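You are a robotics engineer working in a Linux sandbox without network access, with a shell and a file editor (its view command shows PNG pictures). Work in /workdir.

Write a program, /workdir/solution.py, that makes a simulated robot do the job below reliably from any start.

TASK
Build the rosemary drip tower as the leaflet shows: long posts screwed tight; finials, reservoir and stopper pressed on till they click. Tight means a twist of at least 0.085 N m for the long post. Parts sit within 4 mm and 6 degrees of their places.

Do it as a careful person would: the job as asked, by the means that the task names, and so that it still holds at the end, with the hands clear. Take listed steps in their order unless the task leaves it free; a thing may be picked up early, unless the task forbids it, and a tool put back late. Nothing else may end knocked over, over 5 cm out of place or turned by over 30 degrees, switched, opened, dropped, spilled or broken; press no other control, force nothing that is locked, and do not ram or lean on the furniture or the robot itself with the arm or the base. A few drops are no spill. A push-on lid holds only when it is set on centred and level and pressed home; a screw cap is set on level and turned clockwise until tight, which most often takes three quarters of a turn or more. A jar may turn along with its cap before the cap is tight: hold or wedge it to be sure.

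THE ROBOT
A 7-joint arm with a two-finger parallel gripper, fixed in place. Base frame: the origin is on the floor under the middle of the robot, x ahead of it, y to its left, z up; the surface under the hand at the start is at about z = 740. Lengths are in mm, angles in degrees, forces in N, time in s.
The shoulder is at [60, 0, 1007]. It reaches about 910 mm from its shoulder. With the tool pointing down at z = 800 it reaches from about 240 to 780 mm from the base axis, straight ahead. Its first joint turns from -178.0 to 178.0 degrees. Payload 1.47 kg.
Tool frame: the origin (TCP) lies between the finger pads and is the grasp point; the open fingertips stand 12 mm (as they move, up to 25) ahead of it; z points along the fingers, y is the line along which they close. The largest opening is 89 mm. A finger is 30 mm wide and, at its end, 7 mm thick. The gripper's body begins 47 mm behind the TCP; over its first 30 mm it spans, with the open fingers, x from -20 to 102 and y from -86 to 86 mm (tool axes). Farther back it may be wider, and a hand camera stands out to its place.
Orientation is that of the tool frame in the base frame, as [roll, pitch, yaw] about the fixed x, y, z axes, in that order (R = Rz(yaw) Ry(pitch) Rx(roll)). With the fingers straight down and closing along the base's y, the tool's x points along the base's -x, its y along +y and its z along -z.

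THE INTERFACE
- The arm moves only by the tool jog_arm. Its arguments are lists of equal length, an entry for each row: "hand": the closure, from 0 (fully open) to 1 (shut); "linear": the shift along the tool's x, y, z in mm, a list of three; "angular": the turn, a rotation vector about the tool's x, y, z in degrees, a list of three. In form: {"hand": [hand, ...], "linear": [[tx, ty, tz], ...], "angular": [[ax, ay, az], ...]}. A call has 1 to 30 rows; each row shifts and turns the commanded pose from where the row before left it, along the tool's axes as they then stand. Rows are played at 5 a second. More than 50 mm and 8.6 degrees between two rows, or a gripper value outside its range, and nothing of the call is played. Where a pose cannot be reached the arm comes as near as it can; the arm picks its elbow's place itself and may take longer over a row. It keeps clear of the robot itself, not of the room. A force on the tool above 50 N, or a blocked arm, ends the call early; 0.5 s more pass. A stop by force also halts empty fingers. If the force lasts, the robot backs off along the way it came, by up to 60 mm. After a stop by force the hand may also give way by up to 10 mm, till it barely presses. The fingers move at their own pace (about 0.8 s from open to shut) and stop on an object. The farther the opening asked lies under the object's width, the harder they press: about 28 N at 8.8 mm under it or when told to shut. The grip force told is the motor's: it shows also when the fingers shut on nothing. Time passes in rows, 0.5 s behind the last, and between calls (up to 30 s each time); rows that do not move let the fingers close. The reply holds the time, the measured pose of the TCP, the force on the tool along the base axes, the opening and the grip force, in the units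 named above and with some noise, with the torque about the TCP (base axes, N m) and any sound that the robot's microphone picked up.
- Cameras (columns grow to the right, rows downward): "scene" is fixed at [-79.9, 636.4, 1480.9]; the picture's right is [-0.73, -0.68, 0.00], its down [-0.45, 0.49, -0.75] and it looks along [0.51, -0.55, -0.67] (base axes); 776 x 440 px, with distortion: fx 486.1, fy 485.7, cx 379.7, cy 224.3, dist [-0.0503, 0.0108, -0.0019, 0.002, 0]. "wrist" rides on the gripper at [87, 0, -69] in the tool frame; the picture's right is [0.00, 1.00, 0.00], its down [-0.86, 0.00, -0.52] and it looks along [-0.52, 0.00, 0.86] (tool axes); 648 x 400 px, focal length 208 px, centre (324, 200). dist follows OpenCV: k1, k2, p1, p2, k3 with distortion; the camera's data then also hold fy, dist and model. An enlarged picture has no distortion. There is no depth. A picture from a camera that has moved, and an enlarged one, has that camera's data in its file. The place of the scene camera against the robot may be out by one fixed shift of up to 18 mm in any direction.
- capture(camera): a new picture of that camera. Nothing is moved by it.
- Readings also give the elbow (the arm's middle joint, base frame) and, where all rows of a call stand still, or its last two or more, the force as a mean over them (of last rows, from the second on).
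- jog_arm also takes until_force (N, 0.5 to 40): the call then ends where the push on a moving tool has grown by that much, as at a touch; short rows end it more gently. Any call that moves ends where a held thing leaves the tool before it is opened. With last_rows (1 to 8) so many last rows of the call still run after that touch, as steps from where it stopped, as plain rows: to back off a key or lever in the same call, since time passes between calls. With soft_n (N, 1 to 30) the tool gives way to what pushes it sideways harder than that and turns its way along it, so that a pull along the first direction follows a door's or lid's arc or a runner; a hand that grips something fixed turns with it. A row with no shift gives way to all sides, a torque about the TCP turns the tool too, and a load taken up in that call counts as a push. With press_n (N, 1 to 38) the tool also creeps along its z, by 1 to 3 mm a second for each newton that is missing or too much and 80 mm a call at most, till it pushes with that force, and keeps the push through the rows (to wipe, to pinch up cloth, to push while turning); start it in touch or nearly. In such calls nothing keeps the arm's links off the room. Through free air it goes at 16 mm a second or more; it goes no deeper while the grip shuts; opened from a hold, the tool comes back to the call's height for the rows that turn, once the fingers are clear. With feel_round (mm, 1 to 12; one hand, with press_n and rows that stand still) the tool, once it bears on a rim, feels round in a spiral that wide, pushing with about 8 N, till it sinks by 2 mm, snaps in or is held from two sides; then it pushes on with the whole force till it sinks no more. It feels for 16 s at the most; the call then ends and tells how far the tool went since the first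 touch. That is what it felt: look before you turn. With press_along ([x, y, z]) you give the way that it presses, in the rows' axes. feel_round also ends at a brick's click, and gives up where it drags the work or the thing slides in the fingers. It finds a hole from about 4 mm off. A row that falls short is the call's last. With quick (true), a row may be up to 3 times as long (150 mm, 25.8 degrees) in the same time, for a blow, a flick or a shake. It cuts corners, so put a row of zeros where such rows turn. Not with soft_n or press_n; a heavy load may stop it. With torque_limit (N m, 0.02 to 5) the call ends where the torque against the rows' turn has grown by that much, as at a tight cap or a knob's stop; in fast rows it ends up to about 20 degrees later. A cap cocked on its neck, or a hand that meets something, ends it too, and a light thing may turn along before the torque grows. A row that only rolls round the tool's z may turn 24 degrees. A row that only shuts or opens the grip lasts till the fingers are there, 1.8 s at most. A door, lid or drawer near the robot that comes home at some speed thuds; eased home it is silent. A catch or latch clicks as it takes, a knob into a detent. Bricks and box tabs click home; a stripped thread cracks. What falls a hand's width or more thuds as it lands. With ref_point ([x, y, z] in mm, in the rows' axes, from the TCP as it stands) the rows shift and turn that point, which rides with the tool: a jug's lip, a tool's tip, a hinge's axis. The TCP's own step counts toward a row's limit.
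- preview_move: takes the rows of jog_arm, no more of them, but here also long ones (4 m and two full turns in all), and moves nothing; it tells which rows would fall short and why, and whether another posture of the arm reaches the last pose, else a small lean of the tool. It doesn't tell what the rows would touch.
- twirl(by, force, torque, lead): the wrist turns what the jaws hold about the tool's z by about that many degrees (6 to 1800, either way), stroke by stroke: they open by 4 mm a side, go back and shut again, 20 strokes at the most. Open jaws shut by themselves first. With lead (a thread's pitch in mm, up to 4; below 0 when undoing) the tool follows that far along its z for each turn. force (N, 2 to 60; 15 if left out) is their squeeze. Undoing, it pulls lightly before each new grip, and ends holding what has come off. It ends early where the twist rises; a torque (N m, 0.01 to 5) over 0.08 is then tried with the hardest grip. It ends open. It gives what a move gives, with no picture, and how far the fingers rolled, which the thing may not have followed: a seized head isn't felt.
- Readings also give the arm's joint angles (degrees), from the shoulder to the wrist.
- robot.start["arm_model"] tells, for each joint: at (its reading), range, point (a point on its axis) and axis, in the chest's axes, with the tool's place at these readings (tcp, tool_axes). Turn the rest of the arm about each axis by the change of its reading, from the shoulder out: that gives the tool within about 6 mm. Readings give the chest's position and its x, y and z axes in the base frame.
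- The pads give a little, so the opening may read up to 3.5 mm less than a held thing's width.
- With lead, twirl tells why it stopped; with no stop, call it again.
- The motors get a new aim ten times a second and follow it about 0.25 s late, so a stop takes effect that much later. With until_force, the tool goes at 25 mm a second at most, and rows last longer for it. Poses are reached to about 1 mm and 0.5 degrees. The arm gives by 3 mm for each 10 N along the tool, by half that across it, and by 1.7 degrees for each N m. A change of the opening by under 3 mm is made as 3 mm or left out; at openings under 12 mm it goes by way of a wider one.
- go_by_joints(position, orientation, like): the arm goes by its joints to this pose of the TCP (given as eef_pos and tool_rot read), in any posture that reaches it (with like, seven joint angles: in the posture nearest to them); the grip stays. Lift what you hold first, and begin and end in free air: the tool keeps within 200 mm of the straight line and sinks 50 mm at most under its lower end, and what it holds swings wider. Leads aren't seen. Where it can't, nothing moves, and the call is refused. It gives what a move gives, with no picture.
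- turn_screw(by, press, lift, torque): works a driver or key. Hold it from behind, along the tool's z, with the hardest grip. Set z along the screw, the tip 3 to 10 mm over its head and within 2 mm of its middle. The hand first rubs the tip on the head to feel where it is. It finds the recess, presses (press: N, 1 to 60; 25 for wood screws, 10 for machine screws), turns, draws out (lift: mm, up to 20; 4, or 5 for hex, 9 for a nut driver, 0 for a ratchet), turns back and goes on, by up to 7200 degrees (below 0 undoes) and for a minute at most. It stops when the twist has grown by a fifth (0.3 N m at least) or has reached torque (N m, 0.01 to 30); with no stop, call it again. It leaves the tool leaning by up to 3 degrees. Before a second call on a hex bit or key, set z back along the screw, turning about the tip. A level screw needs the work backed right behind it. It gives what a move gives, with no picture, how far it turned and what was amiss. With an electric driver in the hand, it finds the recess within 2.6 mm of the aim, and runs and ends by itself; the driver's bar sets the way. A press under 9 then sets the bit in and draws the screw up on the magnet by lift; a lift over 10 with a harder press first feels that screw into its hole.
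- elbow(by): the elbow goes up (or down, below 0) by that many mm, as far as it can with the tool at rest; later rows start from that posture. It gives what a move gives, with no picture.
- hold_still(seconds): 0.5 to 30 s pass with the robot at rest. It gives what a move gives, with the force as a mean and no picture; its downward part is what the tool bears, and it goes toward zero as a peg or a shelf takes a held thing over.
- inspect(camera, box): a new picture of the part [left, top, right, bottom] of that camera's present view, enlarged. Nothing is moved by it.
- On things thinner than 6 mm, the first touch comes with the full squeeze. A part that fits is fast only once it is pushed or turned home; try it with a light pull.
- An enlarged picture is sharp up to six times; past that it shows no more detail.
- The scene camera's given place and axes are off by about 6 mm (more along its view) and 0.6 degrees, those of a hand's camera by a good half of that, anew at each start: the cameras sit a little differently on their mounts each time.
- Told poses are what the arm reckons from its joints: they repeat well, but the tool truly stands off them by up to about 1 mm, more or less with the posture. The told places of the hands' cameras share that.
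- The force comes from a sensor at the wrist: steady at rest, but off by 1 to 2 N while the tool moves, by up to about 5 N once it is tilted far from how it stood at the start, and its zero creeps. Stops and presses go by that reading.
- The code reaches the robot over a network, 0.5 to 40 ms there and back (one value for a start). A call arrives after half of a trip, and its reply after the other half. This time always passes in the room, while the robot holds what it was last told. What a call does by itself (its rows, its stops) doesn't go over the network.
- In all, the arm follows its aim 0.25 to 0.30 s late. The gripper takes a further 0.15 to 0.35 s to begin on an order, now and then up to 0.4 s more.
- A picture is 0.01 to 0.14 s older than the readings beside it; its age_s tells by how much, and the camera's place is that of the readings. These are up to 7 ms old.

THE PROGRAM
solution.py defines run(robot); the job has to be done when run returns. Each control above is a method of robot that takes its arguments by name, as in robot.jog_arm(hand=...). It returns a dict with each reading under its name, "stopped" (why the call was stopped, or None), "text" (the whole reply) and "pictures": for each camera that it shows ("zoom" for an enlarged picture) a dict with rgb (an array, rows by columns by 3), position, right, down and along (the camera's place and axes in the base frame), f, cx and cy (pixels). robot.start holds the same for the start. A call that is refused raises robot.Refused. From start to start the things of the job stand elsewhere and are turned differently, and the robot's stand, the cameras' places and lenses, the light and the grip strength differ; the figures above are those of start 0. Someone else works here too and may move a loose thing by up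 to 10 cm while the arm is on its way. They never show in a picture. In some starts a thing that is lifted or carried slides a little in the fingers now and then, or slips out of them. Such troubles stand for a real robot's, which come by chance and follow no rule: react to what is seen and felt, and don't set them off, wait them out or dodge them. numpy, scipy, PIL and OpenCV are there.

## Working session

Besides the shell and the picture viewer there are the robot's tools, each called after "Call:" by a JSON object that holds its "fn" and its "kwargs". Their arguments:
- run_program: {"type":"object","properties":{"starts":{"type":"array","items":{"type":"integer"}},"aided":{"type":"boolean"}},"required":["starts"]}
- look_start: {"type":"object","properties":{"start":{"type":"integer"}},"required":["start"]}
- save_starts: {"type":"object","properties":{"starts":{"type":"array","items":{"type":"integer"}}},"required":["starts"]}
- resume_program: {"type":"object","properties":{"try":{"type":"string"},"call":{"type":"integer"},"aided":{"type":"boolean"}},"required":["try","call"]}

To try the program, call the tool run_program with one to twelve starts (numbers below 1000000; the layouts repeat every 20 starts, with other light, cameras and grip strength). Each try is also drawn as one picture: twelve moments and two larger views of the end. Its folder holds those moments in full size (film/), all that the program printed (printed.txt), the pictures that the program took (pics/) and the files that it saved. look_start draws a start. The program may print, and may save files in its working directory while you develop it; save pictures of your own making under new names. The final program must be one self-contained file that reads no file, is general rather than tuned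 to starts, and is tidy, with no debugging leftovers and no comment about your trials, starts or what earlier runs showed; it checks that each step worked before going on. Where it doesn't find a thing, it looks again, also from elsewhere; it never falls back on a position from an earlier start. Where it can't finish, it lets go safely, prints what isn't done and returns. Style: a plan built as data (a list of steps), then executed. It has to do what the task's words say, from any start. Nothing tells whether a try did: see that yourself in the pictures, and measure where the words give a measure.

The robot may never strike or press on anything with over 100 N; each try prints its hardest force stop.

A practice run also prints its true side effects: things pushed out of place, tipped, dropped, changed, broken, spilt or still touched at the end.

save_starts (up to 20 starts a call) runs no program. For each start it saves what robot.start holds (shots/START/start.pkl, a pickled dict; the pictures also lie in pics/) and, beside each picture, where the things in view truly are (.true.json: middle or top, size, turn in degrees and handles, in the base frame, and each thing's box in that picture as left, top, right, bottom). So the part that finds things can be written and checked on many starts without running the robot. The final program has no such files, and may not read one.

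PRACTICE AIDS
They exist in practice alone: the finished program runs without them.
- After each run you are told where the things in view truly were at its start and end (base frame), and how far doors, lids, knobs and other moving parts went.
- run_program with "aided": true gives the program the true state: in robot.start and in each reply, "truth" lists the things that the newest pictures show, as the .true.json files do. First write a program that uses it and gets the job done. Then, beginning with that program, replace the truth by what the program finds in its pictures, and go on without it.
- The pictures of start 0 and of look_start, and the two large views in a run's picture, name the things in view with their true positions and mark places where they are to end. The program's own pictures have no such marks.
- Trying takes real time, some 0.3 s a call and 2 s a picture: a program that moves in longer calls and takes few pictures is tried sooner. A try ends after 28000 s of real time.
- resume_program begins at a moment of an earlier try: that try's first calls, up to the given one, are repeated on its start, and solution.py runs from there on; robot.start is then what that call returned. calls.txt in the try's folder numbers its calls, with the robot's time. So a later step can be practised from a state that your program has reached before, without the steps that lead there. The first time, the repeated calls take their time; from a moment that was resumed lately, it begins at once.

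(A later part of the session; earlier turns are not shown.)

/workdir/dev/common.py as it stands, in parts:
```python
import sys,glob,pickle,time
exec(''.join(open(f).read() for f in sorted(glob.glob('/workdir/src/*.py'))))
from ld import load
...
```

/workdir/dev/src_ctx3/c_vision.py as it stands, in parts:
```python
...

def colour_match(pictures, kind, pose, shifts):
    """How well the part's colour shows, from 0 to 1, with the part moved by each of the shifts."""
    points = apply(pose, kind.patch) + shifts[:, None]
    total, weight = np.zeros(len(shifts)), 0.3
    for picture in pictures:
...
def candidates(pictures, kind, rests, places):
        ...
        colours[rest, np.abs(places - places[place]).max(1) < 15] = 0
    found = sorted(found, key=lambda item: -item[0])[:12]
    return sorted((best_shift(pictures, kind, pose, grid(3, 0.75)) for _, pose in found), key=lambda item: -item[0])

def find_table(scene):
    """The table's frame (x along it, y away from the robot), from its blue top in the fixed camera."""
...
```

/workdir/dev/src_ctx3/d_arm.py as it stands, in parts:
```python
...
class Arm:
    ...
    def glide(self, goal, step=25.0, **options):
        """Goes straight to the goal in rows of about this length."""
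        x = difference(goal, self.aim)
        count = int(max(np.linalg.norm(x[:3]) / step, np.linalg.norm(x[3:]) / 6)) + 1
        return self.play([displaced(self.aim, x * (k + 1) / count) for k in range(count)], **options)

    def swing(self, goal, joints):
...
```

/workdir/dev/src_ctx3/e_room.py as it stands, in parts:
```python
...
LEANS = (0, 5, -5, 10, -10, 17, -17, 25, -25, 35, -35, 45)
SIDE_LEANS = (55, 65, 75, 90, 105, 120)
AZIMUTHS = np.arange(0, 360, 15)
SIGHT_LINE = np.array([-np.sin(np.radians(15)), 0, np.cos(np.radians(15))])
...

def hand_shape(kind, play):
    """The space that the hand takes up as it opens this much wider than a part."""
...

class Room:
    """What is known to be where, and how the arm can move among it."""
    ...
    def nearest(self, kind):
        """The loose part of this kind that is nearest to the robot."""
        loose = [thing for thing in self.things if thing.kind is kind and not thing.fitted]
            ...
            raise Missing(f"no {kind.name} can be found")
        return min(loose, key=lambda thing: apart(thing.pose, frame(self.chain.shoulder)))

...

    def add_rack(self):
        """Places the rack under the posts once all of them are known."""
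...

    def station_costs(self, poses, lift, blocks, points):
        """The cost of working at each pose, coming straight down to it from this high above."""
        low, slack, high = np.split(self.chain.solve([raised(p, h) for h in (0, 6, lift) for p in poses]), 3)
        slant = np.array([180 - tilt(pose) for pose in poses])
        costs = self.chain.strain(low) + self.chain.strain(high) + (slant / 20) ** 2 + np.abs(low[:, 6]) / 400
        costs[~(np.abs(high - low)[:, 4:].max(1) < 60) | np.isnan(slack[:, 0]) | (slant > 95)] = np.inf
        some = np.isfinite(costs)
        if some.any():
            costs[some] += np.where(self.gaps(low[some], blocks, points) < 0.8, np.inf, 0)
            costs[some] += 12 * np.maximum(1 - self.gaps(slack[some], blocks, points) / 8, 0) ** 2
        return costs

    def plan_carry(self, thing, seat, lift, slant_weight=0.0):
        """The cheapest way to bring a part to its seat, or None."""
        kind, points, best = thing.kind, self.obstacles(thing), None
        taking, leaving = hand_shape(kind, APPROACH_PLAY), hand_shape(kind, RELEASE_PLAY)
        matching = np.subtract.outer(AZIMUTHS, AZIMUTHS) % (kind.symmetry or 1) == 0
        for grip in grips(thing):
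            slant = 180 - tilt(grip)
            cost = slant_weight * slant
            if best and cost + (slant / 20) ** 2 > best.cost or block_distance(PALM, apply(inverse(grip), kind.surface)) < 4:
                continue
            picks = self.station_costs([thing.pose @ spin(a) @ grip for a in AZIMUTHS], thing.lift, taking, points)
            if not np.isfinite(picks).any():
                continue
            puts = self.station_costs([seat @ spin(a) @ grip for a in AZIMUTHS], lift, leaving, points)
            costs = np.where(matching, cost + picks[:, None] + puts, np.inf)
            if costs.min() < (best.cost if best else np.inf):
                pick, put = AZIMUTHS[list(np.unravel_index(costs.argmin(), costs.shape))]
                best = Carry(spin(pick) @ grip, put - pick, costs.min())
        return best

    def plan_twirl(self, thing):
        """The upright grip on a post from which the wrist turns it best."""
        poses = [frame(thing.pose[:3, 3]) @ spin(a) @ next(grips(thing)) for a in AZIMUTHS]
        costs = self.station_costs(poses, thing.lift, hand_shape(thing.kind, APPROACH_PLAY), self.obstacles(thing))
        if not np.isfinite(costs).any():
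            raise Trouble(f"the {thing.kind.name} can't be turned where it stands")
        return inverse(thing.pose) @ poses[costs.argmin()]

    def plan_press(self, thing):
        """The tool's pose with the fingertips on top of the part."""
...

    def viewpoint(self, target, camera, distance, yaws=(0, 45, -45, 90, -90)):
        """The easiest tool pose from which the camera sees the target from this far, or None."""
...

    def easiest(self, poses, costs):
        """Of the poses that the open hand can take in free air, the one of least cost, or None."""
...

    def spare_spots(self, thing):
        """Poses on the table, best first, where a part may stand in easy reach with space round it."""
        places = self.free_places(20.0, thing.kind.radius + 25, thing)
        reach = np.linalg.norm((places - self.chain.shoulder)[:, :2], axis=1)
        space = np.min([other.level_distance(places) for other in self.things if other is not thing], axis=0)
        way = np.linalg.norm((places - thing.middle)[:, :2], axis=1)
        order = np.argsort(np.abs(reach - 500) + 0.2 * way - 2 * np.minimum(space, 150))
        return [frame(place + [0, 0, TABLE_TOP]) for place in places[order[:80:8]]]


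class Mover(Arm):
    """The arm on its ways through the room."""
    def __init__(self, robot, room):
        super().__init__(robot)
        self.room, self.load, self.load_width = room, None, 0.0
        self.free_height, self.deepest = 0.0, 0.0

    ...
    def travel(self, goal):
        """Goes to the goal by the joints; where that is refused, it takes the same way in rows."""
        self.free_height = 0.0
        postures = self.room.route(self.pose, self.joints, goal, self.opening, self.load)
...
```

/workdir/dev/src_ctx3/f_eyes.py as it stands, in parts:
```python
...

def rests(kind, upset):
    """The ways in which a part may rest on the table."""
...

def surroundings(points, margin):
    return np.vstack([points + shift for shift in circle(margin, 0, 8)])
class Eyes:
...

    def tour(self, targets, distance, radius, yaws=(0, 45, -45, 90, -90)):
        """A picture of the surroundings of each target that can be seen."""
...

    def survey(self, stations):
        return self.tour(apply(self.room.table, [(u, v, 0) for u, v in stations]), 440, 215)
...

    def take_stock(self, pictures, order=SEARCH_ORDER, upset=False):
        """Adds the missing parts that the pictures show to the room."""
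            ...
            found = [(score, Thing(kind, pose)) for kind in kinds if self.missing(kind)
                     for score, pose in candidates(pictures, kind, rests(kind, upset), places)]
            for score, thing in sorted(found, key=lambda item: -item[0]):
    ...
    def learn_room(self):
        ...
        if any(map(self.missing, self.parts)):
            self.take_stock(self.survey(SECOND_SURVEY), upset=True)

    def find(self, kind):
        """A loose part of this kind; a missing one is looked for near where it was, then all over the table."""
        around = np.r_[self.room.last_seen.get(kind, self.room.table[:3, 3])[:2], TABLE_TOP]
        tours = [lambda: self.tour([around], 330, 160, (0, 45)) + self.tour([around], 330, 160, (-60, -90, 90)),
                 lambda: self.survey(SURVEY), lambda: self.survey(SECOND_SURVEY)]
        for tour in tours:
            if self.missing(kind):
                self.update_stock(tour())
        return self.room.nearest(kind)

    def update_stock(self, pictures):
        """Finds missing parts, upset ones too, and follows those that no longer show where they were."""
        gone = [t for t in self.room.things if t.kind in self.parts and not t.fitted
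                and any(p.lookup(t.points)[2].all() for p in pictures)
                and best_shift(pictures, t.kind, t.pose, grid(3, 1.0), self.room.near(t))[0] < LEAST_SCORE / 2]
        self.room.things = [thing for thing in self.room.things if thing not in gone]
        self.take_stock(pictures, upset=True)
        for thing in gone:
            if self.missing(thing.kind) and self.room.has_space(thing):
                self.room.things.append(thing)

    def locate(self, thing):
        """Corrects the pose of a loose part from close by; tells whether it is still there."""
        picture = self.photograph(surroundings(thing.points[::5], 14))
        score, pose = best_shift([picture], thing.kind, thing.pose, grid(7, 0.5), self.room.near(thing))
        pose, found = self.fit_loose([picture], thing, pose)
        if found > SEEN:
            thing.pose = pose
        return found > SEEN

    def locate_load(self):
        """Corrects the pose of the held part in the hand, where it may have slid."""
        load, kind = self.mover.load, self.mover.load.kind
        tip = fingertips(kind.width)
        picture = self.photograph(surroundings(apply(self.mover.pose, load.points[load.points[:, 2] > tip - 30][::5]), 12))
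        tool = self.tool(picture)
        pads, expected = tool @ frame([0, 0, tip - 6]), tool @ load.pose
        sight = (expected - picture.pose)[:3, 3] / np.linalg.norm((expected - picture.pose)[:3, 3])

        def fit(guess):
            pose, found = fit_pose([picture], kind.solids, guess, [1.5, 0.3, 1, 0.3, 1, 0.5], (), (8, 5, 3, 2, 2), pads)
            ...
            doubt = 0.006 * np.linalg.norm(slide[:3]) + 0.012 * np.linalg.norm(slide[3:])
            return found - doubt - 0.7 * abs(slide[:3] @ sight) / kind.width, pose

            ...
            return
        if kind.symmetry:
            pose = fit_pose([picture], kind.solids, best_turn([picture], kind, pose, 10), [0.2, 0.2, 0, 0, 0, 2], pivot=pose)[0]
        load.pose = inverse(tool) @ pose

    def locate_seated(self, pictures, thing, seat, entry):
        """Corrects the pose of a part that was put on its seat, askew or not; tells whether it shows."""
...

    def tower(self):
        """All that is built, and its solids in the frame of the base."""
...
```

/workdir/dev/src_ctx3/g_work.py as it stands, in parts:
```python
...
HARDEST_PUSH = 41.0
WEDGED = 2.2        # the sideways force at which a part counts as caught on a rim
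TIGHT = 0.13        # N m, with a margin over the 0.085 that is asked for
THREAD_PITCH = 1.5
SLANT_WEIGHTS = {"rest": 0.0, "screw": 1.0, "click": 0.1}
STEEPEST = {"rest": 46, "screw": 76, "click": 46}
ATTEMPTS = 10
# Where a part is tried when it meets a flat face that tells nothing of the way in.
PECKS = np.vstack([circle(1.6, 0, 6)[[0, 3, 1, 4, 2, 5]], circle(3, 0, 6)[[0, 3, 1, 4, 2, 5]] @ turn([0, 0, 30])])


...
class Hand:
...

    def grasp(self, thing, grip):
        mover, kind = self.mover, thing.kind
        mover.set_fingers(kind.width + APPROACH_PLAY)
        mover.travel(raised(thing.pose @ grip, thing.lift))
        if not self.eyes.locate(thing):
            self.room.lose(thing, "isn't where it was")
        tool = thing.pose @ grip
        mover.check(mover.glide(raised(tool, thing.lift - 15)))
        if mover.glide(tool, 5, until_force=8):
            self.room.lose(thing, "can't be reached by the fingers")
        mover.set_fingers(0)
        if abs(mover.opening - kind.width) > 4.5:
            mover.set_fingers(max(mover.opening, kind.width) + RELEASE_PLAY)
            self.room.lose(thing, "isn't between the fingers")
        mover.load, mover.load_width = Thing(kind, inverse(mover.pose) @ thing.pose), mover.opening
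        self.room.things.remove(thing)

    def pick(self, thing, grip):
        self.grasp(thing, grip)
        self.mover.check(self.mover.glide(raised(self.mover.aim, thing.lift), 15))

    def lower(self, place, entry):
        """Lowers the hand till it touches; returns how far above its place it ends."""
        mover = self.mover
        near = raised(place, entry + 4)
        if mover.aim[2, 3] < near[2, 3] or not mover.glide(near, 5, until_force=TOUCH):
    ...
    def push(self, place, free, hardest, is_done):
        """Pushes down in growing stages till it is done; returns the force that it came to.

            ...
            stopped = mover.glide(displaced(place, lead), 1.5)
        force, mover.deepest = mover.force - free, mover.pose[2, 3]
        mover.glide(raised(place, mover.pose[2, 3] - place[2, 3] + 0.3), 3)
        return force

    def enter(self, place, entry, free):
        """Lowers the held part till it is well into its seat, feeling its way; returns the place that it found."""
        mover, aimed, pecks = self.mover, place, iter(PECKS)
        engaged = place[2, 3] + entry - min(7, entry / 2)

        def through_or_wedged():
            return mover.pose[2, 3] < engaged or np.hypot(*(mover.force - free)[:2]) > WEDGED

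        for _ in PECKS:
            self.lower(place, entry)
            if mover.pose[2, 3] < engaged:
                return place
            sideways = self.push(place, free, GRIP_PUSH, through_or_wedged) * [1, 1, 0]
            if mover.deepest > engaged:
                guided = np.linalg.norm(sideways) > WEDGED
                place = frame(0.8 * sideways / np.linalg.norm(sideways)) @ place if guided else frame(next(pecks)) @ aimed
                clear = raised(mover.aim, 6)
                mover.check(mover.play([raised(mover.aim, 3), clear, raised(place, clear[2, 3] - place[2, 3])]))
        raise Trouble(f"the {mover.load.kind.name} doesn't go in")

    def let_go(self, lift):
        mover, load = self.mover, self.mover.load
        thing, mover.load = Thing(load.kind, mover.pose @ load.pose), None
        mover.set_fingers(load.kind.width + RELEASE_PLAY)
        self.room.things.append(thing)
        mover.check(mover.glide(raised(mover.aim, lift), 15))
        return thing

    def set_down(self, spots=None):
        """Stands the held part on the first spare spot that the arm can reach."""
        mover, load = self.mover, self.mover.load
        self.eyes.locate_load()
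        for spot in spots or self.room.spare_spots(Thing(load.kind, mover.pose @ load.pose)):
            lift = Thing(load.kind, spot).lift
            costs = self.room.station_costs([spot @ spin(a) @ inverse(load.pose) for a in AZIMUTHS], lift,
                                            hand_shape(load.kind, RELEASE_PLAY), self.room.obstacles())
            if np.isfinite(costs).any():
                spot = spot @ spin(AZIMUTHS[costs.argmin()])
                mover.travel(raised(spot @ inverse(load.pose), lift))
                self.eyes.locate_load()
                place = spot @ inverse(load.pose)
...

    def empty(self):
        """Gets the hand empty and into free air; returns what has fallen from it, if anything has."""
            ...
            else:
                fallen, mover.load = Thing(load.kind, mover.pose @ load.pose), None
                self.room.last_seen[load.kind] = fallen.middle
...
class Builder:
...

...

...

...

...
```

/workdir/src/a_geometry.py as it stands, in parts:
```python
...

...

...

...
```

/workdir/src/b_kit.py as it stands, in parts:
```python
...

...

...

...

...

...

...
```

```bash
cd /workdir && cat > dev/ed.py <<'E'
def sub(path, old, new, count=1):
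    s=open(path).read()
    assert s.count(old)>=1, (path, old)
    if count==1: assert s.count(old)==1, (path, old, s.count(old))
    open(path,'w').write(s.replace(old,new))
def between(path, a, b, new):
    s=open(path).read(); i=s.index(a); j=s.index(b,i) if b else len(s)
    open(path,'w').write(s[:i]+new+s[j:])
A,B,C,D,R,F,G,H=['/workdir/src/'+n for n in 'a_geometry.py b_kit.py c_vision.py d_arm.py e_room.py f_eyes.py g_work.py h_plan.py'.split()]
E
cd dev && python3 - <<'E'
from ed import *
sub(D,'''        x = difference(goal, self.aim)
        count = int(max(np.linalg.norm(x[:3]) / step, np.linalg.norm(x[3:]) / 6)) + 1
        return self.play([displaced(self.aim, x * (k + 1) / count) for k in range(count)], **options)
''','''        start, x = self.aim, difference(goal, self.aim)
        count = int(max(np.linalg.norm(x[:3]) / step, np.linalg.norm(x[3:]) / 6)) + 1
        stopped = self.play([displaced(start, x * (k + 1) / count) for k in range(count)], **options)
        if stopped and "row's line" in stopped:
            self.aim = displaced(start, x * ((self.pose - start)[:3, 3] @ x[:3]) / (x[:3] @ x[:3]))
        return stopped
''')
sub(R,'SIDE_LEANS = (55, 65, 75, 90, 105, 120)\n','')
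between(R,'def hand_shape(kind, play):','class Room:','''@dataclass
class Grip:
    """A way to hold a part; it may yet be turned about the part's axis."""
    pose: np.ndarray    # of the tool in the frame of the part
    width: float
    span: float         # the widest section that the fingers have to pass
    cost: float

    def turned(self, angle):
        return replace(self, pose=spin(angle) @ self.pose)

    def shape(self, play):
        """The space that the hand takes up as it opens this much wider than the part."""
        return PALM + fingers(self.span + play) + fingers(self.width)

    def lift(self, thing):
        """How far above this grip the open hand is clear of the part and has it in view."""
        tips = apply(thing.pose @ self.pose, [[x, 0, fingertips(self.width)] for x in (-15, 15)])
        return 26 + thing.points[:, 2].max() - tips[:, 2].min()

    def least_slant(self, pose):
        """How far from straight down the tool points at best, with the part in this pose."""
        return abs(180 - tilt(self.pose) - tilt(pose))

    def placings(self, pose):
        """The part's pose turned every way on the spot; if it lies, with this grip rolled to its top."""
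        roll = spin(bearing(-pose[2]) - bearing(self.pose[:, 2]) if 3 < tilt(pose) < 177 else 0)
        return [displaced(pose, [0, 0, 0, 0, 0, a]) @ roll for a in AZIMUTHS]


def top_grips(kind, slant_weight=0.0):
    """The grips from above on a standing part."""
    tip, grips = fingertips(kind.width), []
    for lean, side in product(LEANS, (1, -1) if kind.offset else (0,)):
        tool = pointing(0, lean)
        corners = apply(tool, [[-15, 0, tip], [15, 0, tip]])
        crossing = apply(tool, [-15 * np.clip(lean / 40, -0.85, 0.85), 0, tip])
        pose = frame([-crossing[0], side * kind.offset, kind.tips - corners[:, 2].min()]) @ tool
        grips.append(Grip(pose, kind.width, kind.width, slant_weight * abs(lean)))
    return grips


def side_grips(kind, poses):
    """Grips across a part's axis, from any slant, that keep the fingertips off the ground in each of the poses."""
    heights = np.arange(0.75, kind.height - 0.5, 1.5)
    radii = kind.solids[0].outer_radii(heights)
    section = np.array([(x, 0, h) for h, r in zip(heights, radii) for x in np.arange(-30, 31, 3) if abs(x) < r])
    thickness = 2 * np.sqrt(np.interp(section[:, 2], heights, radii) ** 2 - section[:, 0] ** 2)
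    places = np.array(list(product(np.arange(-18, 18.1, 1.5), [0], np.arange(-12, kind.height + 12, 1.5))))
    grips = []
    for lean in range(-165, 166, 15):
        tool = pointing(0, lean)
        across, behind = ((places @ axis)[:, None] - section @ axis for axis in (tool[:3, 0], tool[:3, 2]))
        widths = (thickness * ((np.abs(across) < 17) & (behind > -2) & (behind < 44))).max(1)
        touching = ((np.abs(across) < 14) & (behind > 1.5) & (behind < 28) & (section[:, 0] == 0)
                    & (thickness > widths[:, None] - 1))
        length = 1.5 * touching.sum(1)
        lever = np.abs(touching @ (section[:, 2] - kind.solids[0].balance)) * 1.5 / np.maximum(length, 1)
        costs = np.where(length > 4, 0.6 * np.maximum(14 - length, 0) + lever / 10, np.inf)
        costs += np.abs(np.where(touching, behind, 0).max(1) - 15) / 20
        for pose in poses:
            up = np.array([-np.sign(lean) * np.hypot(*pose[2, :2]), 0, pose[2, 2]])
            costs[places @ up - 15 * abs(tool[:3, 0] @ up) < (kind.surface @ up).min() + 1.8] = np.inf
        for _ in range(4):
            k = costs.argmin()
            if np.isfinite(costs[k]):
                pose = frame(places[k]) @ tool @ frame([0, 0, -fingertips(widths[k])])
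                grips.append(Grip(pose, widths[k], 2 * kind.radius, costs[k]))
                costs[np.linalg.norm(places - places[k], axis=1) < kind.height / 6] = np.inf
    return grips


@dataclass
class Carry:
    """How a part gets to its goal."""
    grip: Grip      # on the part where it rests
    turn: float     # how far the goal is turned about its axis to suit the arm
    cost: float


''')
between(R,'    def station_costs(','    def plan_press','''    def station_costs(self, poses, lift, blocks, points):
        """The cost of working at each pose, coming straight down to it from this high above."""
        poses, corners = np.array(poses), np.vstack([block.corners for block in blocks])
        slant = np.array([180 - tilt(pose) for pose in poses])
        costs = np.full(len(poses), np.inf)
        some = (slant < 95) & ((poses[:, 2, :3] @ corners.T).min(1) + poses[:, 2, 3] > TABLE_TOP + 0.8)
        if some.any():
            low, slack, high = np.split(self.chain.solve([raised(p, h) for h in (0, 6, lift) for p in poses[some]]), 3)
            strain = self.chain.strain(low) + self.chain.strain(high) + np.abs(low[:, 6]) / 400
            fit = (np.abs(high - low)[:, 4:].max(1) < 60) & np.isfinite(slack[:, 0])
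            some[some] = fit
        if some.any():
            costs[some] = (strain[fit] + (slant[some] / 20) ** 2
                           + np.where(self.gaps(low[fit], blocks, points) < 0.8, np.inf, 0)
                           + 12 * np.maximum(1 - self.gaps(slack[fit], blocks, points) / 8, 0) ** 2)
        return costs

    def placing_costs(self, kind, grip, goal, lift, points):
        """The cost of putting a part so held at its goal, for each of the grip's placings."""
        return self.station_costs([pose @ grip.pose for pose in grip.placings(goal)],
                                  max(lift, grip.lift(Thing(kind, grip.placings(goal)[0]))),
                                  grip.shape(RELEASE_PLAY), points)

    def taking_costs(self, thing, grip):
        """The cost of taking a part with this grip turned by each of the azimuths."""
        poses = [thing.pose @ spin(a) @ grip.pose for a in AZIMUTHS]
        upper = grip.turned(AZIMUTHS[np.argmin([pose[2, 2] for pose in poses])])
        return self.station_costs(poses, upper.lift(thing), grip.shape(APPROACH_PLAY), self.obstacles(thing))

    def plan_carry(self, thing, goals, grips, lift=0.0):
        """The cheapest way to bring a part to the first of the goals that one of the grips can reach, or None."""
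        kind, points, best = thing.kind, self.obstacles(thing), None
        matching = np.subtract.outer(AZIMUTHS, AZIMUTHS) % (kind.symmetry or 1) == 0

        def least_cost(grip):
            return grip.cost + sum((grip.least_slant(pose) / 20) ** 2 for pose in (thing.pose, goals[0]))

        for grip in sorted(grips, key=least_cost):
            if best and least_cost(grip) > best.cost or block_distance(PALM, apply(inverse(grip.pose), kind.surface)) < 4:
                continue
            picks = self.taking_costs(thing, grip)
            for goal in goals if np.isfinite(picks).any() else ():
                costs = grip.cost + picks[:, None] + self.placing_costs(kind, grip, goal, lift, points)
                costs[~matching] = np.inf
                if costs.min() < (best.cost if best else np.inf):
                    pick, put = AZIMUTHS[list(np.unravel_index(costs.argmin(), costs.shape))]
                    best = Carry(grip.turned(pick), put - pick, costs.min())
                if np.isfinite(costs).any():
                    break
        return best

    def plan_twirl(self, thing):
        """The upright grip on a post from which the wrist turns it best."""
        grip = top_grips(thing.kind)[0]
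        costs = self.taking_costs(thing, grip)
        if not np.isfinite(costs).any():
            raise Trouble(f"the {thing.kind.name} can't be turned where it stands")
        return grip.turned(AZIMUTHS[costs.argmin()])

''')
between(R,'    def spare_spots(','class Mover','''    def spare_spots(self, thing):
        """Shifts from the origin, best first, to places where a part may rest in easy reach with space round it."""
        places = self.free_places(20.0, thing.kind.size + 20, thing)
        reach = np.linalg.norm((places - self.chain.shoulder)[:, :2], axis=1)
        space = np.min([other.level_distance(places) for other in self.things if other is not thing], axis=0)
        way = np.linalg.norm((places - thing.middle)[:, :2], axis=1)
        order = np.argsort(np.abs(reach - 500) + 0.2 * way - 2 * np.minimum(space, 150))
        return [frame(place) for place in places[order[:80:8]]]


''')
E
cat > t15.py <<'E'
# staging planner offline: every kind, every rest, random places
from common import *
st=pickle.load(open(glob.glob(f'/workdir/runs/024_start{sys.argv[1]}*')[0]+'/states.pkl','rb'))
st=st[sorted(st)[int(sys.argv[2])]]
kinds={k.name:k for k in list(globals().values()) if isinstance(k,Kind)}
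room=Room(Chain(st['start']),st['table'])
room.things=[Thing(kinds[k],p,f) for k,p,f,n in st['things']]
rng=np.random.default_rng(int(sys.argv[3]))
for kind in [k for k in kinds.values() if k.width and not k.symmetry and (len(sys.argv)<5 or k.name in sys.argv[4:])]:
    for rest in kind.rests[1:]:
        places=room.free_places(10.,kind.size+8); r=np.linalg.norm(places[:,:2]-[60,0],axis=1); places=places[(r<780)&(r>300)]
        p=places[rng.integers(len(places))]; yaw=rng.uniform(0,360)
        th=Thing(kind,frame(p)@spin(yaw)@rest); room.things.append(th)
        out=f'{kind.name} tilt {tilt(rest):.0f} r {np.hypot(p[0]-60,p[1]):.0f} dir {(yaw-bearing(p-[60,0,0])+180)%360-180:.0f}:'
        t0=time.time()
        for _ in range(3):
            spots=room.spare_spots(th)[:3]
            for goal in [g for g in kind.rests if tilt(g)<tilt(th.pose)+5]:
                c=room.plan_carry(th,[s@goal for s in spots],side_grips(kind,[th.pose,goal]))
                if c: break
            if not c: out+=' NONE'; break
            out+=f' ->{tilt(goal):.0f} (lean {180-tilt(c.grip.pose):.0f} w{c.grip.width:.0f} q{c.grip.cost:.1f} c{c.cost:.1f})'
            costs=room.placing_costs(kind,c.grip,spots[0]@goal,0,room.obstacles(th))
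            th.pose=c.grip.placings(spots[0]@goal)[costs.argmin()]
            if tilt(goal)<1: break
        print(out,'%.0fs'%(time.time()-t0),flush=True); room.things.remove(th)
E
python3 t15.py 2 8 0
```

```text
long post tilt 90 r 743 dir 12: ->90 (lean 105 w16 q0.5 c2.0) ->0 (lean 60 w16 q3.5 c15.6) 3s
short post tilt 90 r 541 dir -10: ->0 (lean 60 w16 q3.5 c15.4) 0s
drip dish tilt 90 r 510 dir -61: ->90 (lean 90 w58 q0.7 c0.8) ->0 (lean 60 w58 q5.0 c16.2) 3s
drip dish tilt 180 r 356 dir -107: ->90 (lean 150 w58 q4.4 c15.8) ->0 (lean 60 w58 q5.0 c16.2) 3s
carafe tilt 90 r 495 dir -120: ->0 (lean 45 w50 q0.4 c12.1) 1s
carafe tilt 180 r 671 dir 108: ->90 (lean 135 w50 q0.1 c10.8) ->0 (lean 60 w50 q0.1 c11.5) 4s
infusion cup tilt 82 r 513 dir -90: ->0 (lean 45 w49 q2.6 c11.6) 1s
infusion cup tilt 180 r 648 dir -41: ->82 (lean 135 w49 q1.3 c14.2) ->0 (lean 60 w49 q2.7 c13.1) 7s
steel filter tilt 84 r 665 dir -82: ->0 (lean 45 w49 q4.9 c15.2) 1s
steel filter tilt 180 r 628 dir -131: ->84 (lean 120 w41 q0.6 c12.9) ->0 (lean 45 w49 q4.9 c15.7) 6s
rosemary pod tilt 90 r 770 dir -131: ->0 (lean 45 w33 q1.0 c12.2) 1s
rosemary pod tilt 180 r 462 dir 113: ->90 (lean 135 w33 q1.1 c11.3) ->0 (lean 60 w33 q0.1 c11.5) 5s
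spreader lid tilt 90 r 623 dir 49: ->90 (lean 90 w47 q0.0 c0.2) ->0 (lean 60 w47 q3.7 c15.0) 3s
spreader lid tilt 180 r 742 dir -92: ->90 (lean 120 w47 q1.7 c13.1) ->0 (lean 30 w47 q3.7 c15.5) 2s
finial tilt 90 r 565 dir 138: ->90 (lean 90 w18 q0.7 c0.8) ->90 (lean 90 w18 q0.7 c0.7) ->90 (lean 90 w18 q0.7 c0.7) 3s
drip valve tilt 133 r 514 dir -124: ->133 (lean 135 w49 q6.8 c7.0) ->133 (lean 135 w49 q6.8 c6.9) ->133 (lean 135 w49 q6.8 c6.9) 1s
drip valve tilt 180 r 663 dir 40: ->133 (lean 165 w49 q6.8 c10.0) ->133 (lean 135 w49 q6.8 c6.9) ->133 (lean 135 w49 q6.8 c6.9) 2s
reservoir tilt 90 r 631 dir -8: ->0 (lean 75 w56 q0.7 c17.6) 1s
reservoir tilt 180 r 582 dir -145: ->90 (lean 135 w56 q0.1 c10.4) ->0 (lean 45 w56 q0.1 c13.1) 6s
stopper tilt 59 r 715 dir -155: ->0 (lean 30 w29 q2.7 c8.1) 1s
stopper tilt 90 r 635 dir 109: ->0 (lean 60 w29 q4.9 c16.8) 0s
stopper tilt 174 r 727 dir -39: ->90 (lean 120 w29 q6.4 c22.4) ->0 (lean 30 w29 q2.7 c14.3) 2s
```

```bash
cd /workdir/dev && python3 - <<'E'
from ed import *
sub(B,'''    crown: float = 0.0      # the opening at which the fingertips bear on its top
''','''    crown: float = 0.0      # the opening at which the fingertips bear on its top
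    rights: int = 0         # a tilt from which it rights itself when it is let go
''')
sub(B,'width=17.8, tips=3)','width=17.8, tips=3, rights=25)')
sub(B,'width=26.8, tips=18.5)','width=26.8, tips=18.5, rights=48)')
between(B,'''    @cached_property
    def rests(self):''','    def tilted','''    @cached_property
    def rests(self):
        """The poses in which it can rest on the table, the most upright first."""
        return [self.on_table(angle) for angle in self.solids[0].resting_tilts() if not (self.symmetry and angle)]

    @cached_property
    def stances(self):
        """The poses in which it may be let go on the table, the most upright first."""
        return sorted(self.rests + [self.on_table(self.rights)] * bool(self.rights), key=tilt)

    def on_table(self, angle):
        return raised(self.tilted(angle), TABLE_TOP - apply(self.tilted(angle), self.surface)[:, 2].min())

''')
E
sed -i 's/for g in kind.rests if/for g in kind.stances if/; s/if tilt(goal)<1: break/if tilt(goal)<=kind.rights+1: break/' t15.py; for s in 1 2 3; do python3 t15.py 2 8 $s finial "drip valve" "long post"; done
```

```text
long post tilt 90 r 620 dir -18: ->0 (lean 75 w16 q0.5 c16.1) 0s
finial tilt 90 r 467 dir 8: ->90 (lean 90 w18 q0.7 c12.3) ->25 (lean 45 w18 q4.5 c11.2) 3s
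drip valve tilt 133 r 601 dir 74: ->48 (lean 90 w49 q6.1 c27.3) 1s
drip valve tilt 180 r 667 dir 106: ->133 (lean 165 w49 q6.8 c10.0) ->48 (lean 90 w49 q6.1 c18.5) 2s
long post tilt 90 r 582 dir 79: ->0 (lean 60 w16 q3.5 c15.6) 1s
finial tilt 90 r 748 dir -171: ->25 (lean 75 w18 q6.7 c15.6) 1s
drip valve tilt 133 r 573 dir -150: ->48 (lean 90 w49 q6.1 c17.2) 0s
drip valve tilt 180 r 478 dir -98: ->133 (lean 150 w49 q6.8 c10.2) ->48 (lean 90 w49 q6.1 c16.4) 2s
long post tilt 90 r 579 dir 59: ->0 (lean 60 w16 q3.5 c15.5) 1s
finial tilt 90 r 327 dir -131: ->25 (lean 45 w18 q4.5 c15.4) 1s
drip valve tilt 133 r 628 dir -8: ->133 (lean 135 w49 q6.8 c6.9) ->48 (lean 90 w49 q6.1 c15.9) 1s
drip valve tilt 180 r 727 dir 64: ->133 (lean 165 w49 q6.8 c10.0) ->48 (lean 90 w49 q6.1 c18.5) 1s
```

```bash
cd /workdir/dev && python3 - <<'E'
from ed import *
# ---- kit
sub(B,'''    rights: int = 0         # a tilt from which it rights itself when it is let go
''','''    rights: int = 0         # a tilt from which it rights itself when it is let go
    perforated: tuple = ()  # heights at which small holes tell its foot from its top
''')
sub(B,'width=32.9, tips=50.5)','width=32.9, tips=50.5, perforated=(8, 11, 14, 17))')
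sub(B,'''    fitted: bool = False    # whether it is part of the tower
''','''    fitted: bool = False    # whether it is part of the tower
    strayed: bool = False   # whether it has left the place where it was laid out
''')
sub(B,'''    @property
    def size(self):''','''    @cached_property
    def attitudes(self):
        """Poses with its middle at the origin and its axis pointing every way."""
        step = 15 if self.size < 4 * self.radius else 7.5
        return [spin(a) @ self.tilted(t) for t in np.arange(0, 91 if self.symmetry else 181, step)
                for a in np.linspace(0, 360, int(360 / step * np.sin(np.radians(t))) + 1, endpoint=False)]

    @property
    def size(self):''')
sub(B,'[Lathe([(0, 0), (23.55, 0), (23.55, 17), (0, 17)])]','[Lathe([(0, 9), (17.3, 9), (17.3, 0), (23.55, 0), (23.55, 17), (0, 17)])]')
# ---- vision
sub(C,'''    @cached_property
    def tone(self):''','''    def coarse(self, point, grain):
        """A smaller copy in which a pixel at the point is about this wide."""
        shrink = max(1, round(grain * self.f / np.linalg.norm(point - self.pose[:3, 3])))
        width, height = self.size // shrink
        rgb = cv2.resize(self.rgb[:height * shrink, :width * shrink], (width, height), interpolation=cv2.INTER_AREA)
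        (right, down, along, position), (cx, cy) = self.pose[:3].T, (self.centre + 0.5) / shrink
        return Picture(dict(rgb=rgb, position=position, right=right, down=down, along=along,
                            f=self.f / shrink, cx=cx, cy=cy))

    @cached_property
    def tone(self):''')
sub(C,'''def colour_match(pictures, kind, pose, shifts):
    """How well the part's colour shows, from 0 to 1, with the part moved by each of the shifts."""
    points = apply(pose, kind.patch) + shifts[:, None]
''','''def colour_match(pictures, kind, pose, shifts):
    """How well the part's colour shows, from 0 to 1, with the part moved by each of the shifts."""
    points = apply(pose, kind.patch) + shifts[:, None]
''')
sub(C,'''def find_table(scene):''','''def tumbled(pictures, kind, middles, count):
    """Scores and poses, best first, for a part that lies any way round with its middle at one of these places."""
    centre = middles.mean(0)
    pictures = [p.coarse(centre, kind.grain) for p in pictures]
    poses = [frame(centre) @ attitude for attitude in kind.attitudes]
    colours = np.array([colour_match(pictures, kind, pose, middles - centre) for pose in poses])
    found = [best_shift(pictures, kind, pose, middles[likely] - centre)
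             for pose, likely in zip(poses, colours > 0.55 * colours.max()) if likely.any()]
    poses = [fit_pose(pictures, kind.solids[:1], pose, [3, 3, 3, 5, 5, 5], (), (3, 2, 2),
                      frame(Thing(kind, pose).middle))[0] for _, pose in sorted(found, key=score_of)[:3 * count]]
    return sorted((best_shift(pictures, kind, pose, np.zeros((1, 3))) for pose in poses), key=score_of)[:count]


def perched(pictures, kind, middles):
    """Scores and poses, best first, for a part that lies any way round wherever its colour shows."""
    colours = np.min([colour_match(pictures, kind, frame() @ kind.tilted(t), middles) for t in (0,)], axis=0)
    found, least = [], max(0.25, 0.5 * colours.max(initial=0))
    for _ in range(5):
        if colours.max(initial=0) > least:
            near = np.linalg.norm(middles - middles[colours.argmax()], axis=1) < kind.size + 12
            likely = np.argsort(-colours * near)[:min(2500, (near & (colours > 0.5 * least)).sum())]
            found += tumbled(pictures, kind, middles[likely], 1)
            colours[near] = 0
    return sorted(found, key=score_of)


def right_way_up(pictures, kind, pose):
    """The pose, or that with the ends swapped, whichever has the holes where the pictures show a pattern."""
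    def pattern(guess):
        points = np.vstack([circle(kind.radius + 0.1, h, 60) for h in kind.perforated])
        looks = [(p, *p.lookup(apply(guess, points[~kind.solids[0].hides(points, apply(inverse(guess), p.pose[:3, 3]))])))
                 for p in pictures]
        return np.mean(np.concatenate([p.response[:, row, column].max(0) * seen for p, column, row, seen in looks]))

    return max(pose, pose @ nudge([0, 0, kind.height, 180, 0, 0]), key=pattern)


def find_table(scene):''')
sub(C,'''def colour_match(''','''def score_of(item):
    """Sorts pairs of a score and a find with the best first."""
    return -item[0]


def colour_match(''')
s=open(C).read().replace('key=lambda item: -item[0]','key=score_of'); open(C,'w').write(s)
sub(B,'''    @property
    def radius(self):''','''    @property
    def grain(self):
        """The width of a pixel in which its shape still shows."""
        return min(self.size / 22, self.radius / 6)

    @property
    def radius(self):''')
# ---- room
sub(R,'''        """The loose part of this kind that is nearest to the robot."""''','''        """The loose part of this kind that is nearest to the robot; one that has strayed comes first."""''')
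sub(R,'key=lambda thing: apart(thing.pose, frame(self.chain.shoulder)))','key=lambda thing: (not thing.strayed, apart(thing.pose, frame(self.chain.shoulder))))')
sub(R,'''    def add_rack(self):''','''    def is_known(self, thing):
        """Whether its middle lies inside a part whose place is known."""
        return any(block_distance([other.kind.hull], apply(inverse(other.pose), [thing.middle])) == 0
                   for other in self.things if other.kind.width)

    def neighbours(self, thing):
        """The loose parts that may be in the way of the hand at this one, nearest first."""
        gaps = {t: t.level_distance(thing.points).min() for t in self.things if t.kind.width and not t.fitted}
        return sorted((t for t in gaps if t is not thing and gaps[t] < 60), key=gaps.get)

    def perches(self, kind, around):
        """Places round a point where the middle of a part may be that lies on or against other things."""
        places = grid(200, 2.5 * kind.grain) + around * [1, 1, 0]
        tops = np.max([np.where(t.level_distance(places) < kind.size, t.points[:, 2].max(), 0)
                       for t in self.things if t.kind is not LEAFLET], axis=0)
        return np.vstack([places[tops + kind.size > z] + [0, 0, z]
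                          for z in np.arange(TABLE_TOP + 6, tops.max() + kind.size + TABLE_TOP * 0, 2.5 * kind.grain)]
                         + [np.zeros((0, 3))])

    def add_rack(self):''')
between(R,'    def viewpoint(','    def easiest','''    def viewpoint(self, target, camera, distance, yaws, slant):
        """The easiest tool pose from which the camera sees the target from this far and about so aslant, or None."""
        poses, costs = [], []
        for yaw, lean in product(yaws, range(-25, 64, 8)):
            tool = pointing(bearing(target - self.chain.shoulder) + yaw, lean)
            poses.append(frame(target - apply(tool, camera + distance * SIGHT_LINE)) @ tool)
            costs.append(((lean - 15 + slant) / 15) ** 2 + abs(yaw - yaws[0]) / 90)
        return self.easiest(poses, costs)

''')
sub(R,'self.room, self.load, self.load_width = room, None, 0.0','self.room, self.load, self.grip, self.load_width = room, None, None, 0.0')
# ---- eyes
between(F,'def rests(kind, upset):','def surroundings','''def rests(kind, upset=False):
    """The ways in which a part may be laid out, or rest on the table once it has been upset."""
    laid_out = raised(kind.on_table(90 * (kind is RESERVOIR)), RACK_FLOOR * (kind in (LONG_POST, SHORT_POST)))
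    return [spin(a) @ rest for rest in (kind.rests if upset else []) + [laid_out] * (not upset or kind in (LONG_POST, SHORT_POST))
            for a in (AZIMUTHS if 10 < tilt(rest) < 170 else [0])]


''')
between(F,'    def tour(','    def survey','''    def tour(self, targets, distance, radius, yaws=(0, 45, -45, 90, -90), slant=0):
        """A picture of the surroundings of each target that can be seen."""
        pictures = []
        self.mover.set_fingers(FULL_OPENING)
        for target in targets:
            pose = self.room.viewpoint(target, self.camera[:3, 3], distance, yaws, slant)
            if pose is not None:
                self.mover.travel(pose)
                pictures.append(self.photograph(target + circle(radius, 0, 12)))
        return pictures

    def look_from_both_sides(self, target, distance, radius):
        return [picture for side in (1, -1)
                for picture in self.tour([target], distance, radius, side * np.array([80, 105, 55, 130, 25]), 24)]

''')
sub(F,'def take_stock(self, pictures, order=SEARCH_ORDER, upset=False):','def take_stock(self, pictures, order=SEARCH_ORDER):')
sub(F,'rests(kind, upset), places)]','rests(kind), places)]')
sub(F,'sorted(found, key=lambda item: -item[0])','sorted(found, key=score_of)')
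sub(F,'self.take_stock(self.survey(SECOND_SURVEY), upset=True)','self.take_stock(self.survey(SECOND_SURVEY))')
between(F,'    def find(self, kind):','    def locate(self','''    def find(self, kind):
        """A loose part of this kind; a missing one is looked for near where it was, then all over the table."""
        around = self.room.last_seen.get(kind, self.room.table[:3, 3])
        target = np.r_[around[:2], TABLE_TOP + 40]
        tours = [lambda: self.tour([target], 370, 190) + self.look_from_both_sides(target, 370, 190),
                 lambda: self.survey(SURVEY), lambda: self.survey(SECOND_SURVEY)]
        for tour in tours:
            if self.missing(kind):
                pictures = tour()
                self.update_stock(pictures, kind)
                self.search(pictures, kind, around)
        return self.room.nearest(kind)

    def update_stock(self, pictures, sought):
        """Follows the loose parts, other than the sought kind, that no longer show where they were."""
        gone = [t for t in self.room.things if t.kind.width and t.kind is not sought and not t.fitted
                and any(p.lookup(t.points)[2].all() for p in pictures)
                and best_shift(pictures, t.kind, t.pose, grid(3, 1.0), self.room.near(t))[0] < LEAST_SCORE / 2]
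        self.room.things = [thing for thing in self.room.things if thing not in gone]
        self.take_stock(pictures, [[thing.kind] for thing in gone])
        for thing in gone:
            if self.missing(thing.kind):
                self.room.things.append(thing)

    def search(self, pictures, kind, around):
        """Takes a close look at what may be a missing part, on the table and then on other things."""
        places, tried = tinted_places(pictures, self.room.free_places(6.0, 4.0)), []
        for finds in (lambda: candidates(pictures, kind, rests(kind, upset=True), places),
                      lambda: perched(pictures, kind, self.room.perches(kind, around))):
            for thing in [Thing(kind, pose, strayed=True) for score, pose in finds() if score > 0.8 * LEAST_SCORE]:
                if not self.room.is_known(thing) and all(np.linalg.norm(thing.middle - m) > 10 for m in tried):
                    tried.append(thing.middle)
                    if self.examine(thing) and not self.room.is_known(thing):
                        self.room.things.append(thing)
                        return

    def examine(self, thing, *guesses):
        """Finds from close by how a part lies, which may be any way round; tells whether it shows."""
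        kind, others = thing.kind, self.room.near(thing)
        pictures = self.look_from_both_sides(thing.middle, 150 + 1.5 * kind.size, 60 + kind.size)
        if not pictures:
            return False

        def fit(guess, bonus=0.0):
            pose, found = fit_pose(pictures, kind.solids[:1], guess, [2, 2, 2, 3, 3, 3], others, (6, 4, 3, 2, 2),
                                   frame(Thing(kind, guess).middle))
            return found + bonus, pose

        middles = thing.middle + cube(max(14, kind.size / 2.5), 2 * kind.grain)
        fits = [fit(guess, 0.03) for guess in (thing.pose, *guesses)]
        found, pose = min(fits + [fit(pose) for _, pose in tumbled(pictures, kind, middles, 5)], key=score_of)
        if found < SEEN + 0.12:
            return False
        if kind.perforated:
            pose = right_way_up(pictures, kind, pose)
        thing.pose = settled(Thing(kind, pose))
        if kind.symmetry:
            thing.pose = self.fit_turn(pictures, kind, thing.pose, 60)
        return True

    def fit_turn(self, pictures, kind, pose, span):
        pose = best_turn(pictures, kind, pose, span)
        return fit_pose(pictures, kind.solids, pose, [0.2, 0.2, 0, 0, 0, 2], pivot=pose)[0]

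''')
sub(F,'''def surroundings(points, margin):''','''def settled(thing):
    """Its pose with its y axis level, and flat on the table if it is close to a rest there."""
    kind, heading = thing.kind, spin(bearing(thing.pose[:, 2]))
    for rest in kind.rests:
        if abs(tilt(rest) - tilt(thing.pose)) < 4 and abs(Thing(kind, rest).middle[2] - thing.middle[2]) < 2.5:
            return frame(thing.middle * [1, 1, 0]) @ heading @ rest
    return frame(thing.middle) @ heading @ kind.tilted(tilt(thing.pose) * (tilt(thing.pose) > 3))


def surroundings(points, margin):''')
sub(F,'''        load, kind = self.mover.load, self.mover.load.kind
        tip = fingertips(kind.width)
''','''        load, kind, width = self.mover.load, self.mover.load.kind, self.mover.grip.width
        tip = fingertips(width)
''')
sub(F,'abs(slide[:3] @ sight) / kind.width','abs(slide[:3] @ sight) / width')
sub(F,'''        if kind.symmetry:
            pose = fit_pose([picture], kind.solids, best_turn([picture], kind, pose, 10), [0.2, 0.2, 0, 0, 0, 2], pivot=pose)[0]
        load.pose = inverse(tool) @ pose
''','''        load.pose = inverse(tool) @ (self.fit_turn([picture], kind, pose, 10) if kind.symmetry else pose)
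''')
between(F,'    def locate_seated(','    def tower(self)','''    def locate_seated(self, picture, thing, seat):
        """Corrects the pose of a part that was put on its seat; tells whether it shows there."""
        fits = [fit_pose([picture], thing.kind.solids, raised(seat, h), [1, 1, 1.5, 1, 1, bool(thing.kind.symmetry)],
                         self.room.near(thing), (8, 5, 3, 2, 2)) for h in {0, round(thing.pose[2, 3] - seat[2, 3])}]
        pose, found = max(fits, key=lambda item: item[1])
        if found > SEEN and tilt(pose) < 3:
            thing.pose = frame(pose[:3, 3], seat[:3, :3])
        return found > SEEN and tilt(pose) < 3

''')
# ---- work
sub(G,'''WEDGED = 2.2        # the sideways force at which a part counts as caught on a rim
''','''GUIDED = 1.1        # how far a chamfer has to take the hand aside to tell the way in
''')
sub(G,'''STEEPEST = {"rest": 46, "screw": 76, "click": 46}
ATTEMPTS = 10
# Where a part is tried when it meets a flat face that tells nothing of the way in.
PECKS = np.vstack([circle(1.6, 0, 6)[[0, 3, 1, 4, 2, 5]], circle(3, 0, 6)[[0, 3, 1, 4, 2, 5]] @ turn([0, 0, 30])])
''','''ATTEMPTS = 12
# Where a part is tried when what it meets tells nothing of the way in.
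PECKS = np.vstack([circle(radius, 0, 3) @ turn([0, 0, a]) for radius, a in ((1, 0), (1.6, 60), (2.4, 0), (3, 60))])
''')
between(G,'    def grasp(','    def lower(','''    def grasp(self, thing, grip):
        mover, lift = self.mover, grip.lift(thing)
        mover.set_fingers(grip.span + APPROACH_PLAY)
        mover.travel(raised(thing.pose @ grip.pose, lift))
        if not self.eyes.locate(thing):
            self.room.lose(thing, "isn't where it was")
        tool = thing.pose @ grip.pose
        mover.check(mover.glide(raised(tool, lift - 15)))
        if mover.glide(tool, 5, until_force=8):
            self.room.lose(thing, "can't be reached by the fingers")
        mover.set_fingers(0)
        if abs(mover.opening - grip.width) > 4.5:
            mover.set_fingers(max(mover.opening, grip.span) + RELEASE_PLAY)
            self.room.lose(thing, "isn't between the fingers")
        mover.load, mover.grip = Thing(thing.kind, inverse(mover.pose) @ thing.pose), grip
        mover.load_width = mover.opening
        self.room.things.remove(thing)

    def pick(self, thing, grip):
        self.grasp(thing, grip)
        self.mover.check(self.mover.glide(raised(self.mover.aim, grip.lift(thing)), 15))

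''')
between(G,'    def enter(','    def empty(','''    def enter(self, place, entry, free):
        """Lowers the held part till it is well into its seat, feeling its way; returns the place that it found."""
        mover, centre, pecks = self.mover, place, iter(PECKS)
        engaged = place[2, 3] + entry - min(7, entry / 2)
        for _ in PECKS:
            self.lower(place, entry)
            if mover.pose[2, 3] < engaged:
                return place
            aside = (mover.pose - place)[:3, 3] * [1, 1, 0]
            pull = aside + 0.4 * (mover.force - free) * [1, 1, 0]
            if np.linalg.norm(pull) > GUIDED:
                place = centre = frame(aside + 0.6 * pull / np.linalg.norm(pull)) @ place
            elif self.push(place, free, GRIP_PUSH, lambda: mover.pose[2, 3] < engaged) < engaged:
                continue
            else:
                place = frame(next(pecks)) @ centre
            clear = raised(mover.aim, 6)
            mover.check(mover.play([raised(mover.aim, 3), clear, raised(place, clear[2, 3] - place[2, 3])]))
        raise Trouble(f"the {mover.load.kind.name} doesn't go in")

    def let_go(self, lift):
        mover, load = self.mover, self.mover.load
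        thing, mover.load = Thing(load.kind, mover.pose @ load.pose, strayed=True), None
        mover.set_fingers(mover.grip.span + RELEASE_PLAY)
        self.room.things.append(thing)
        mover.check(mover.glide(raised(mover.aim, lift), 15))
        return thing

    def set_down(self):
        """Puts the held part on a spare spot, as upright as the arm can."""
        mover, load, kind = self.mover, self.mover.load, self.mover.load.kind
        self.eyes.locate_load()
        grip, gripped = replace(mover.grip, pose=inverse(load.pose)), load.pose
        for stance, spot in product(kind.stances, self.room.spare_spots(Thing(kind, mover.pose @ load.pose))):
            costs = self.room.placing_costs(kind, grip, raised(spot @ stance, 2), 0, self.room.obstacles())
            if np.isfinite(costs).any():
                goal = grip.placings(spot @ stance)[costs.argmin()]
                lift = grip.lift(Thing(kind, goal))
                mover.travel(raised(goal @ grip.pose, lift))
                self.eyes.locate_load()
                place = goal @ inverse(load.pose)
                mover.check(mover.glide(raised(place, lift - 3)))
                self.lower(raised(place, -20), 24)
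                self.let_go(lift).pose = goal if tilt(goal) > kind.rights + 1 else frame([*goal[:2, 3], TABLE_TOP])
                return
        raise Trouble(f"there is no place to put the {kind.name} down")

    def stage(self, thing):
        """Moves a part to a spare spot and turns it toward upright; tells whether there was a way to."""
        kind, spots = thing.kind, self.room.spare_spots(thing)[:4]
        for stance in [stance for stance in kind.stances if tilt(stance) < tilt(thing.pose) + 10]:
            goals = [spot @ stance for spot in spots]
            carry = tilt(thing.pose) < 45 and self.room.plan_carry(thing, goals, top_grips(kind))
            if not carry and not kind.symmetry:
                carry = self.room.plan_carry(thing, goals, side_grips(kind, [thing.pose, stance]))
            if carry:
                self.pick(thing, carry.grip)
                self.set_down()
                return True
        return False

''')
sub(G,'grip, gripped = replace(mover.grip, pose=inverse(load.pose)), load.pose','grip = replace(mover.grip, pose=inverse(load.pose))')
sub(G,'''"""Pushes down in growing stages till it is done; returns the force that it came to.''','''"""Pushes down in growing stages till it is done; returns the height that it came to.''')
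sub(G,'''        force, mover.deepest = mover.force - free, mover.pose[2, 3]
        mover.glide(raised(place, mover.pose[2, 3] - place[2, 3] + 0.3), 3)
        return force
''','''        deepest = mover.pose[2, 3]
        mover.glide(raised(place, deepest - place[2, 3] + 0.3), 3)
        return deepest
''')
sub(R,'self.free_height, self.deepest = 0.0, 0.0','self.free_height = 0.0')
between(G,'''        mover = self.mover
        self.hand.push(''','    def tighten','''        def is_done():
            return self.mover.clicked if step.finish == "click" else self.mover.pose[2, 3] < place[2, 3] + 1.2

        return self.hand.push(place, free, hardest, is_done) - place[2, 3]

''')
sub(G,'return max(top + 22 - seat[2, 3], Thing(step.kind, seat).lift)','return max(top + 22 - seat[2, 3], 26 + step.kind.height - step.kind.tips)')
sub(G,'hand_shape(step.kind, 4)','mover.grip.shape(4)')
between(G,'        pictures = [self.eyes.photograph(np.vstack([surroundings(thing','    def attempt','''        picture = self.eyes.photograph(np.vstack([surroundings(thing.points[::5], 15), self.storey(step)]))
        self.eyes.locate_tower([picture], [thing.shape])
        if not (self.eyes.locate_seated(picture, thing, seat()) and in_place() or self.eyes.examine(thing, seat())):
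            self.room.lose(thing, "doesn't show on its seat")
        return in_place()

''')
between(G,'''            carry = self.room.plan_carry(thing, seat, lift, SLANT''','''            home = self.put_on(''','''            grips = top_grips(step.kind, SLANT_WEIGHTS[step.finish]) if tilt(thing.pose) < 45 else []
            carry = self.room.plan_carry(thing, [seat], grips, lift)
            if carry is None:
                if not any(self.hand.stage(loose) for loose in [thing] + self.room.neighbours(thing)):
                    raise Missing(f"the {step.kind.name} can't be taken where it lies")
                return False
''')
between(G,'''        if fallen and apart(fallen.pose, self.seat(step)) < 15:''','''        elif carried and not fallen''','''        if fallen and apart(fallen.pose, self.seat(step)) < 30:
            fallen.pose = self.seat(step)
            if self.eyes.examine(fallen, raised(fallen.pose, step.entry / 2)):
                self.room.things.append(fallen)
''')
sub(G,'fallen, mover.load = Thing(load.kind, mover.pose @ load.pose), None','fallen, mover.load = Thing(load.kind, mover.pose @ load.pose, strayed=True), None')
E
python3 - <<'E'
import sys; sys.path.insert(0,'/workdir/dev')
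from ed import *
sub(C,'''    colours = np.min([colour_match(pictures, kind, frame() @ kind.tilted(t), middles) for t in (0,)], axis=0)
''','''    colours = colour_match(pictures, replace(kind, patch=cube(1, 1) * kind.radius / 2.5), frame(), middles)
''')
sub(R,' + kind.size + TABLE_TOP * 0, ',' + kind.size, ')
E
cd /workdir; dev/build.sh; python3 dev/lint.py
```

```text
1856 solution.py
unused local eye in edges
unused local spacing in trace
unused local normals in nearest_edges
unused local x in lambda
unused local pose in best_turn
unused local pictures in likeliest
unused local solids in likeliest
unused local shifts in likeliest
unused local centre in tumbled
unused local guess in pattern
unused local points in pattern
unused local border in find_leaflet
unused local sizes in fingers
unused local roll in placings
unused local left_out in obstacles
unused local thing in near
unused local places in perches
unused local kind in add_rack
unused local height in aloft
unused local height in route
unused local points in surroundings
unused local target in look_from_both_sides
unused local distance in look_from_both_sides
unused local radius in look_from_both_sides
unused local places in take_stock
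unused local heading in calibrate
unused local yaw in calibrate
unused local lean in calibrate
unused local aside in calibrate
unused local height in calibrate
unused local x in lambda
unused local sought in update_stock
unused local fit in examine
unused local score in locate
unused local picture in locate_seated
unused ['run']
unused methods []
long lines [676, 979, 1015, 1072, 1137, 1196, 1225, 1417]
```

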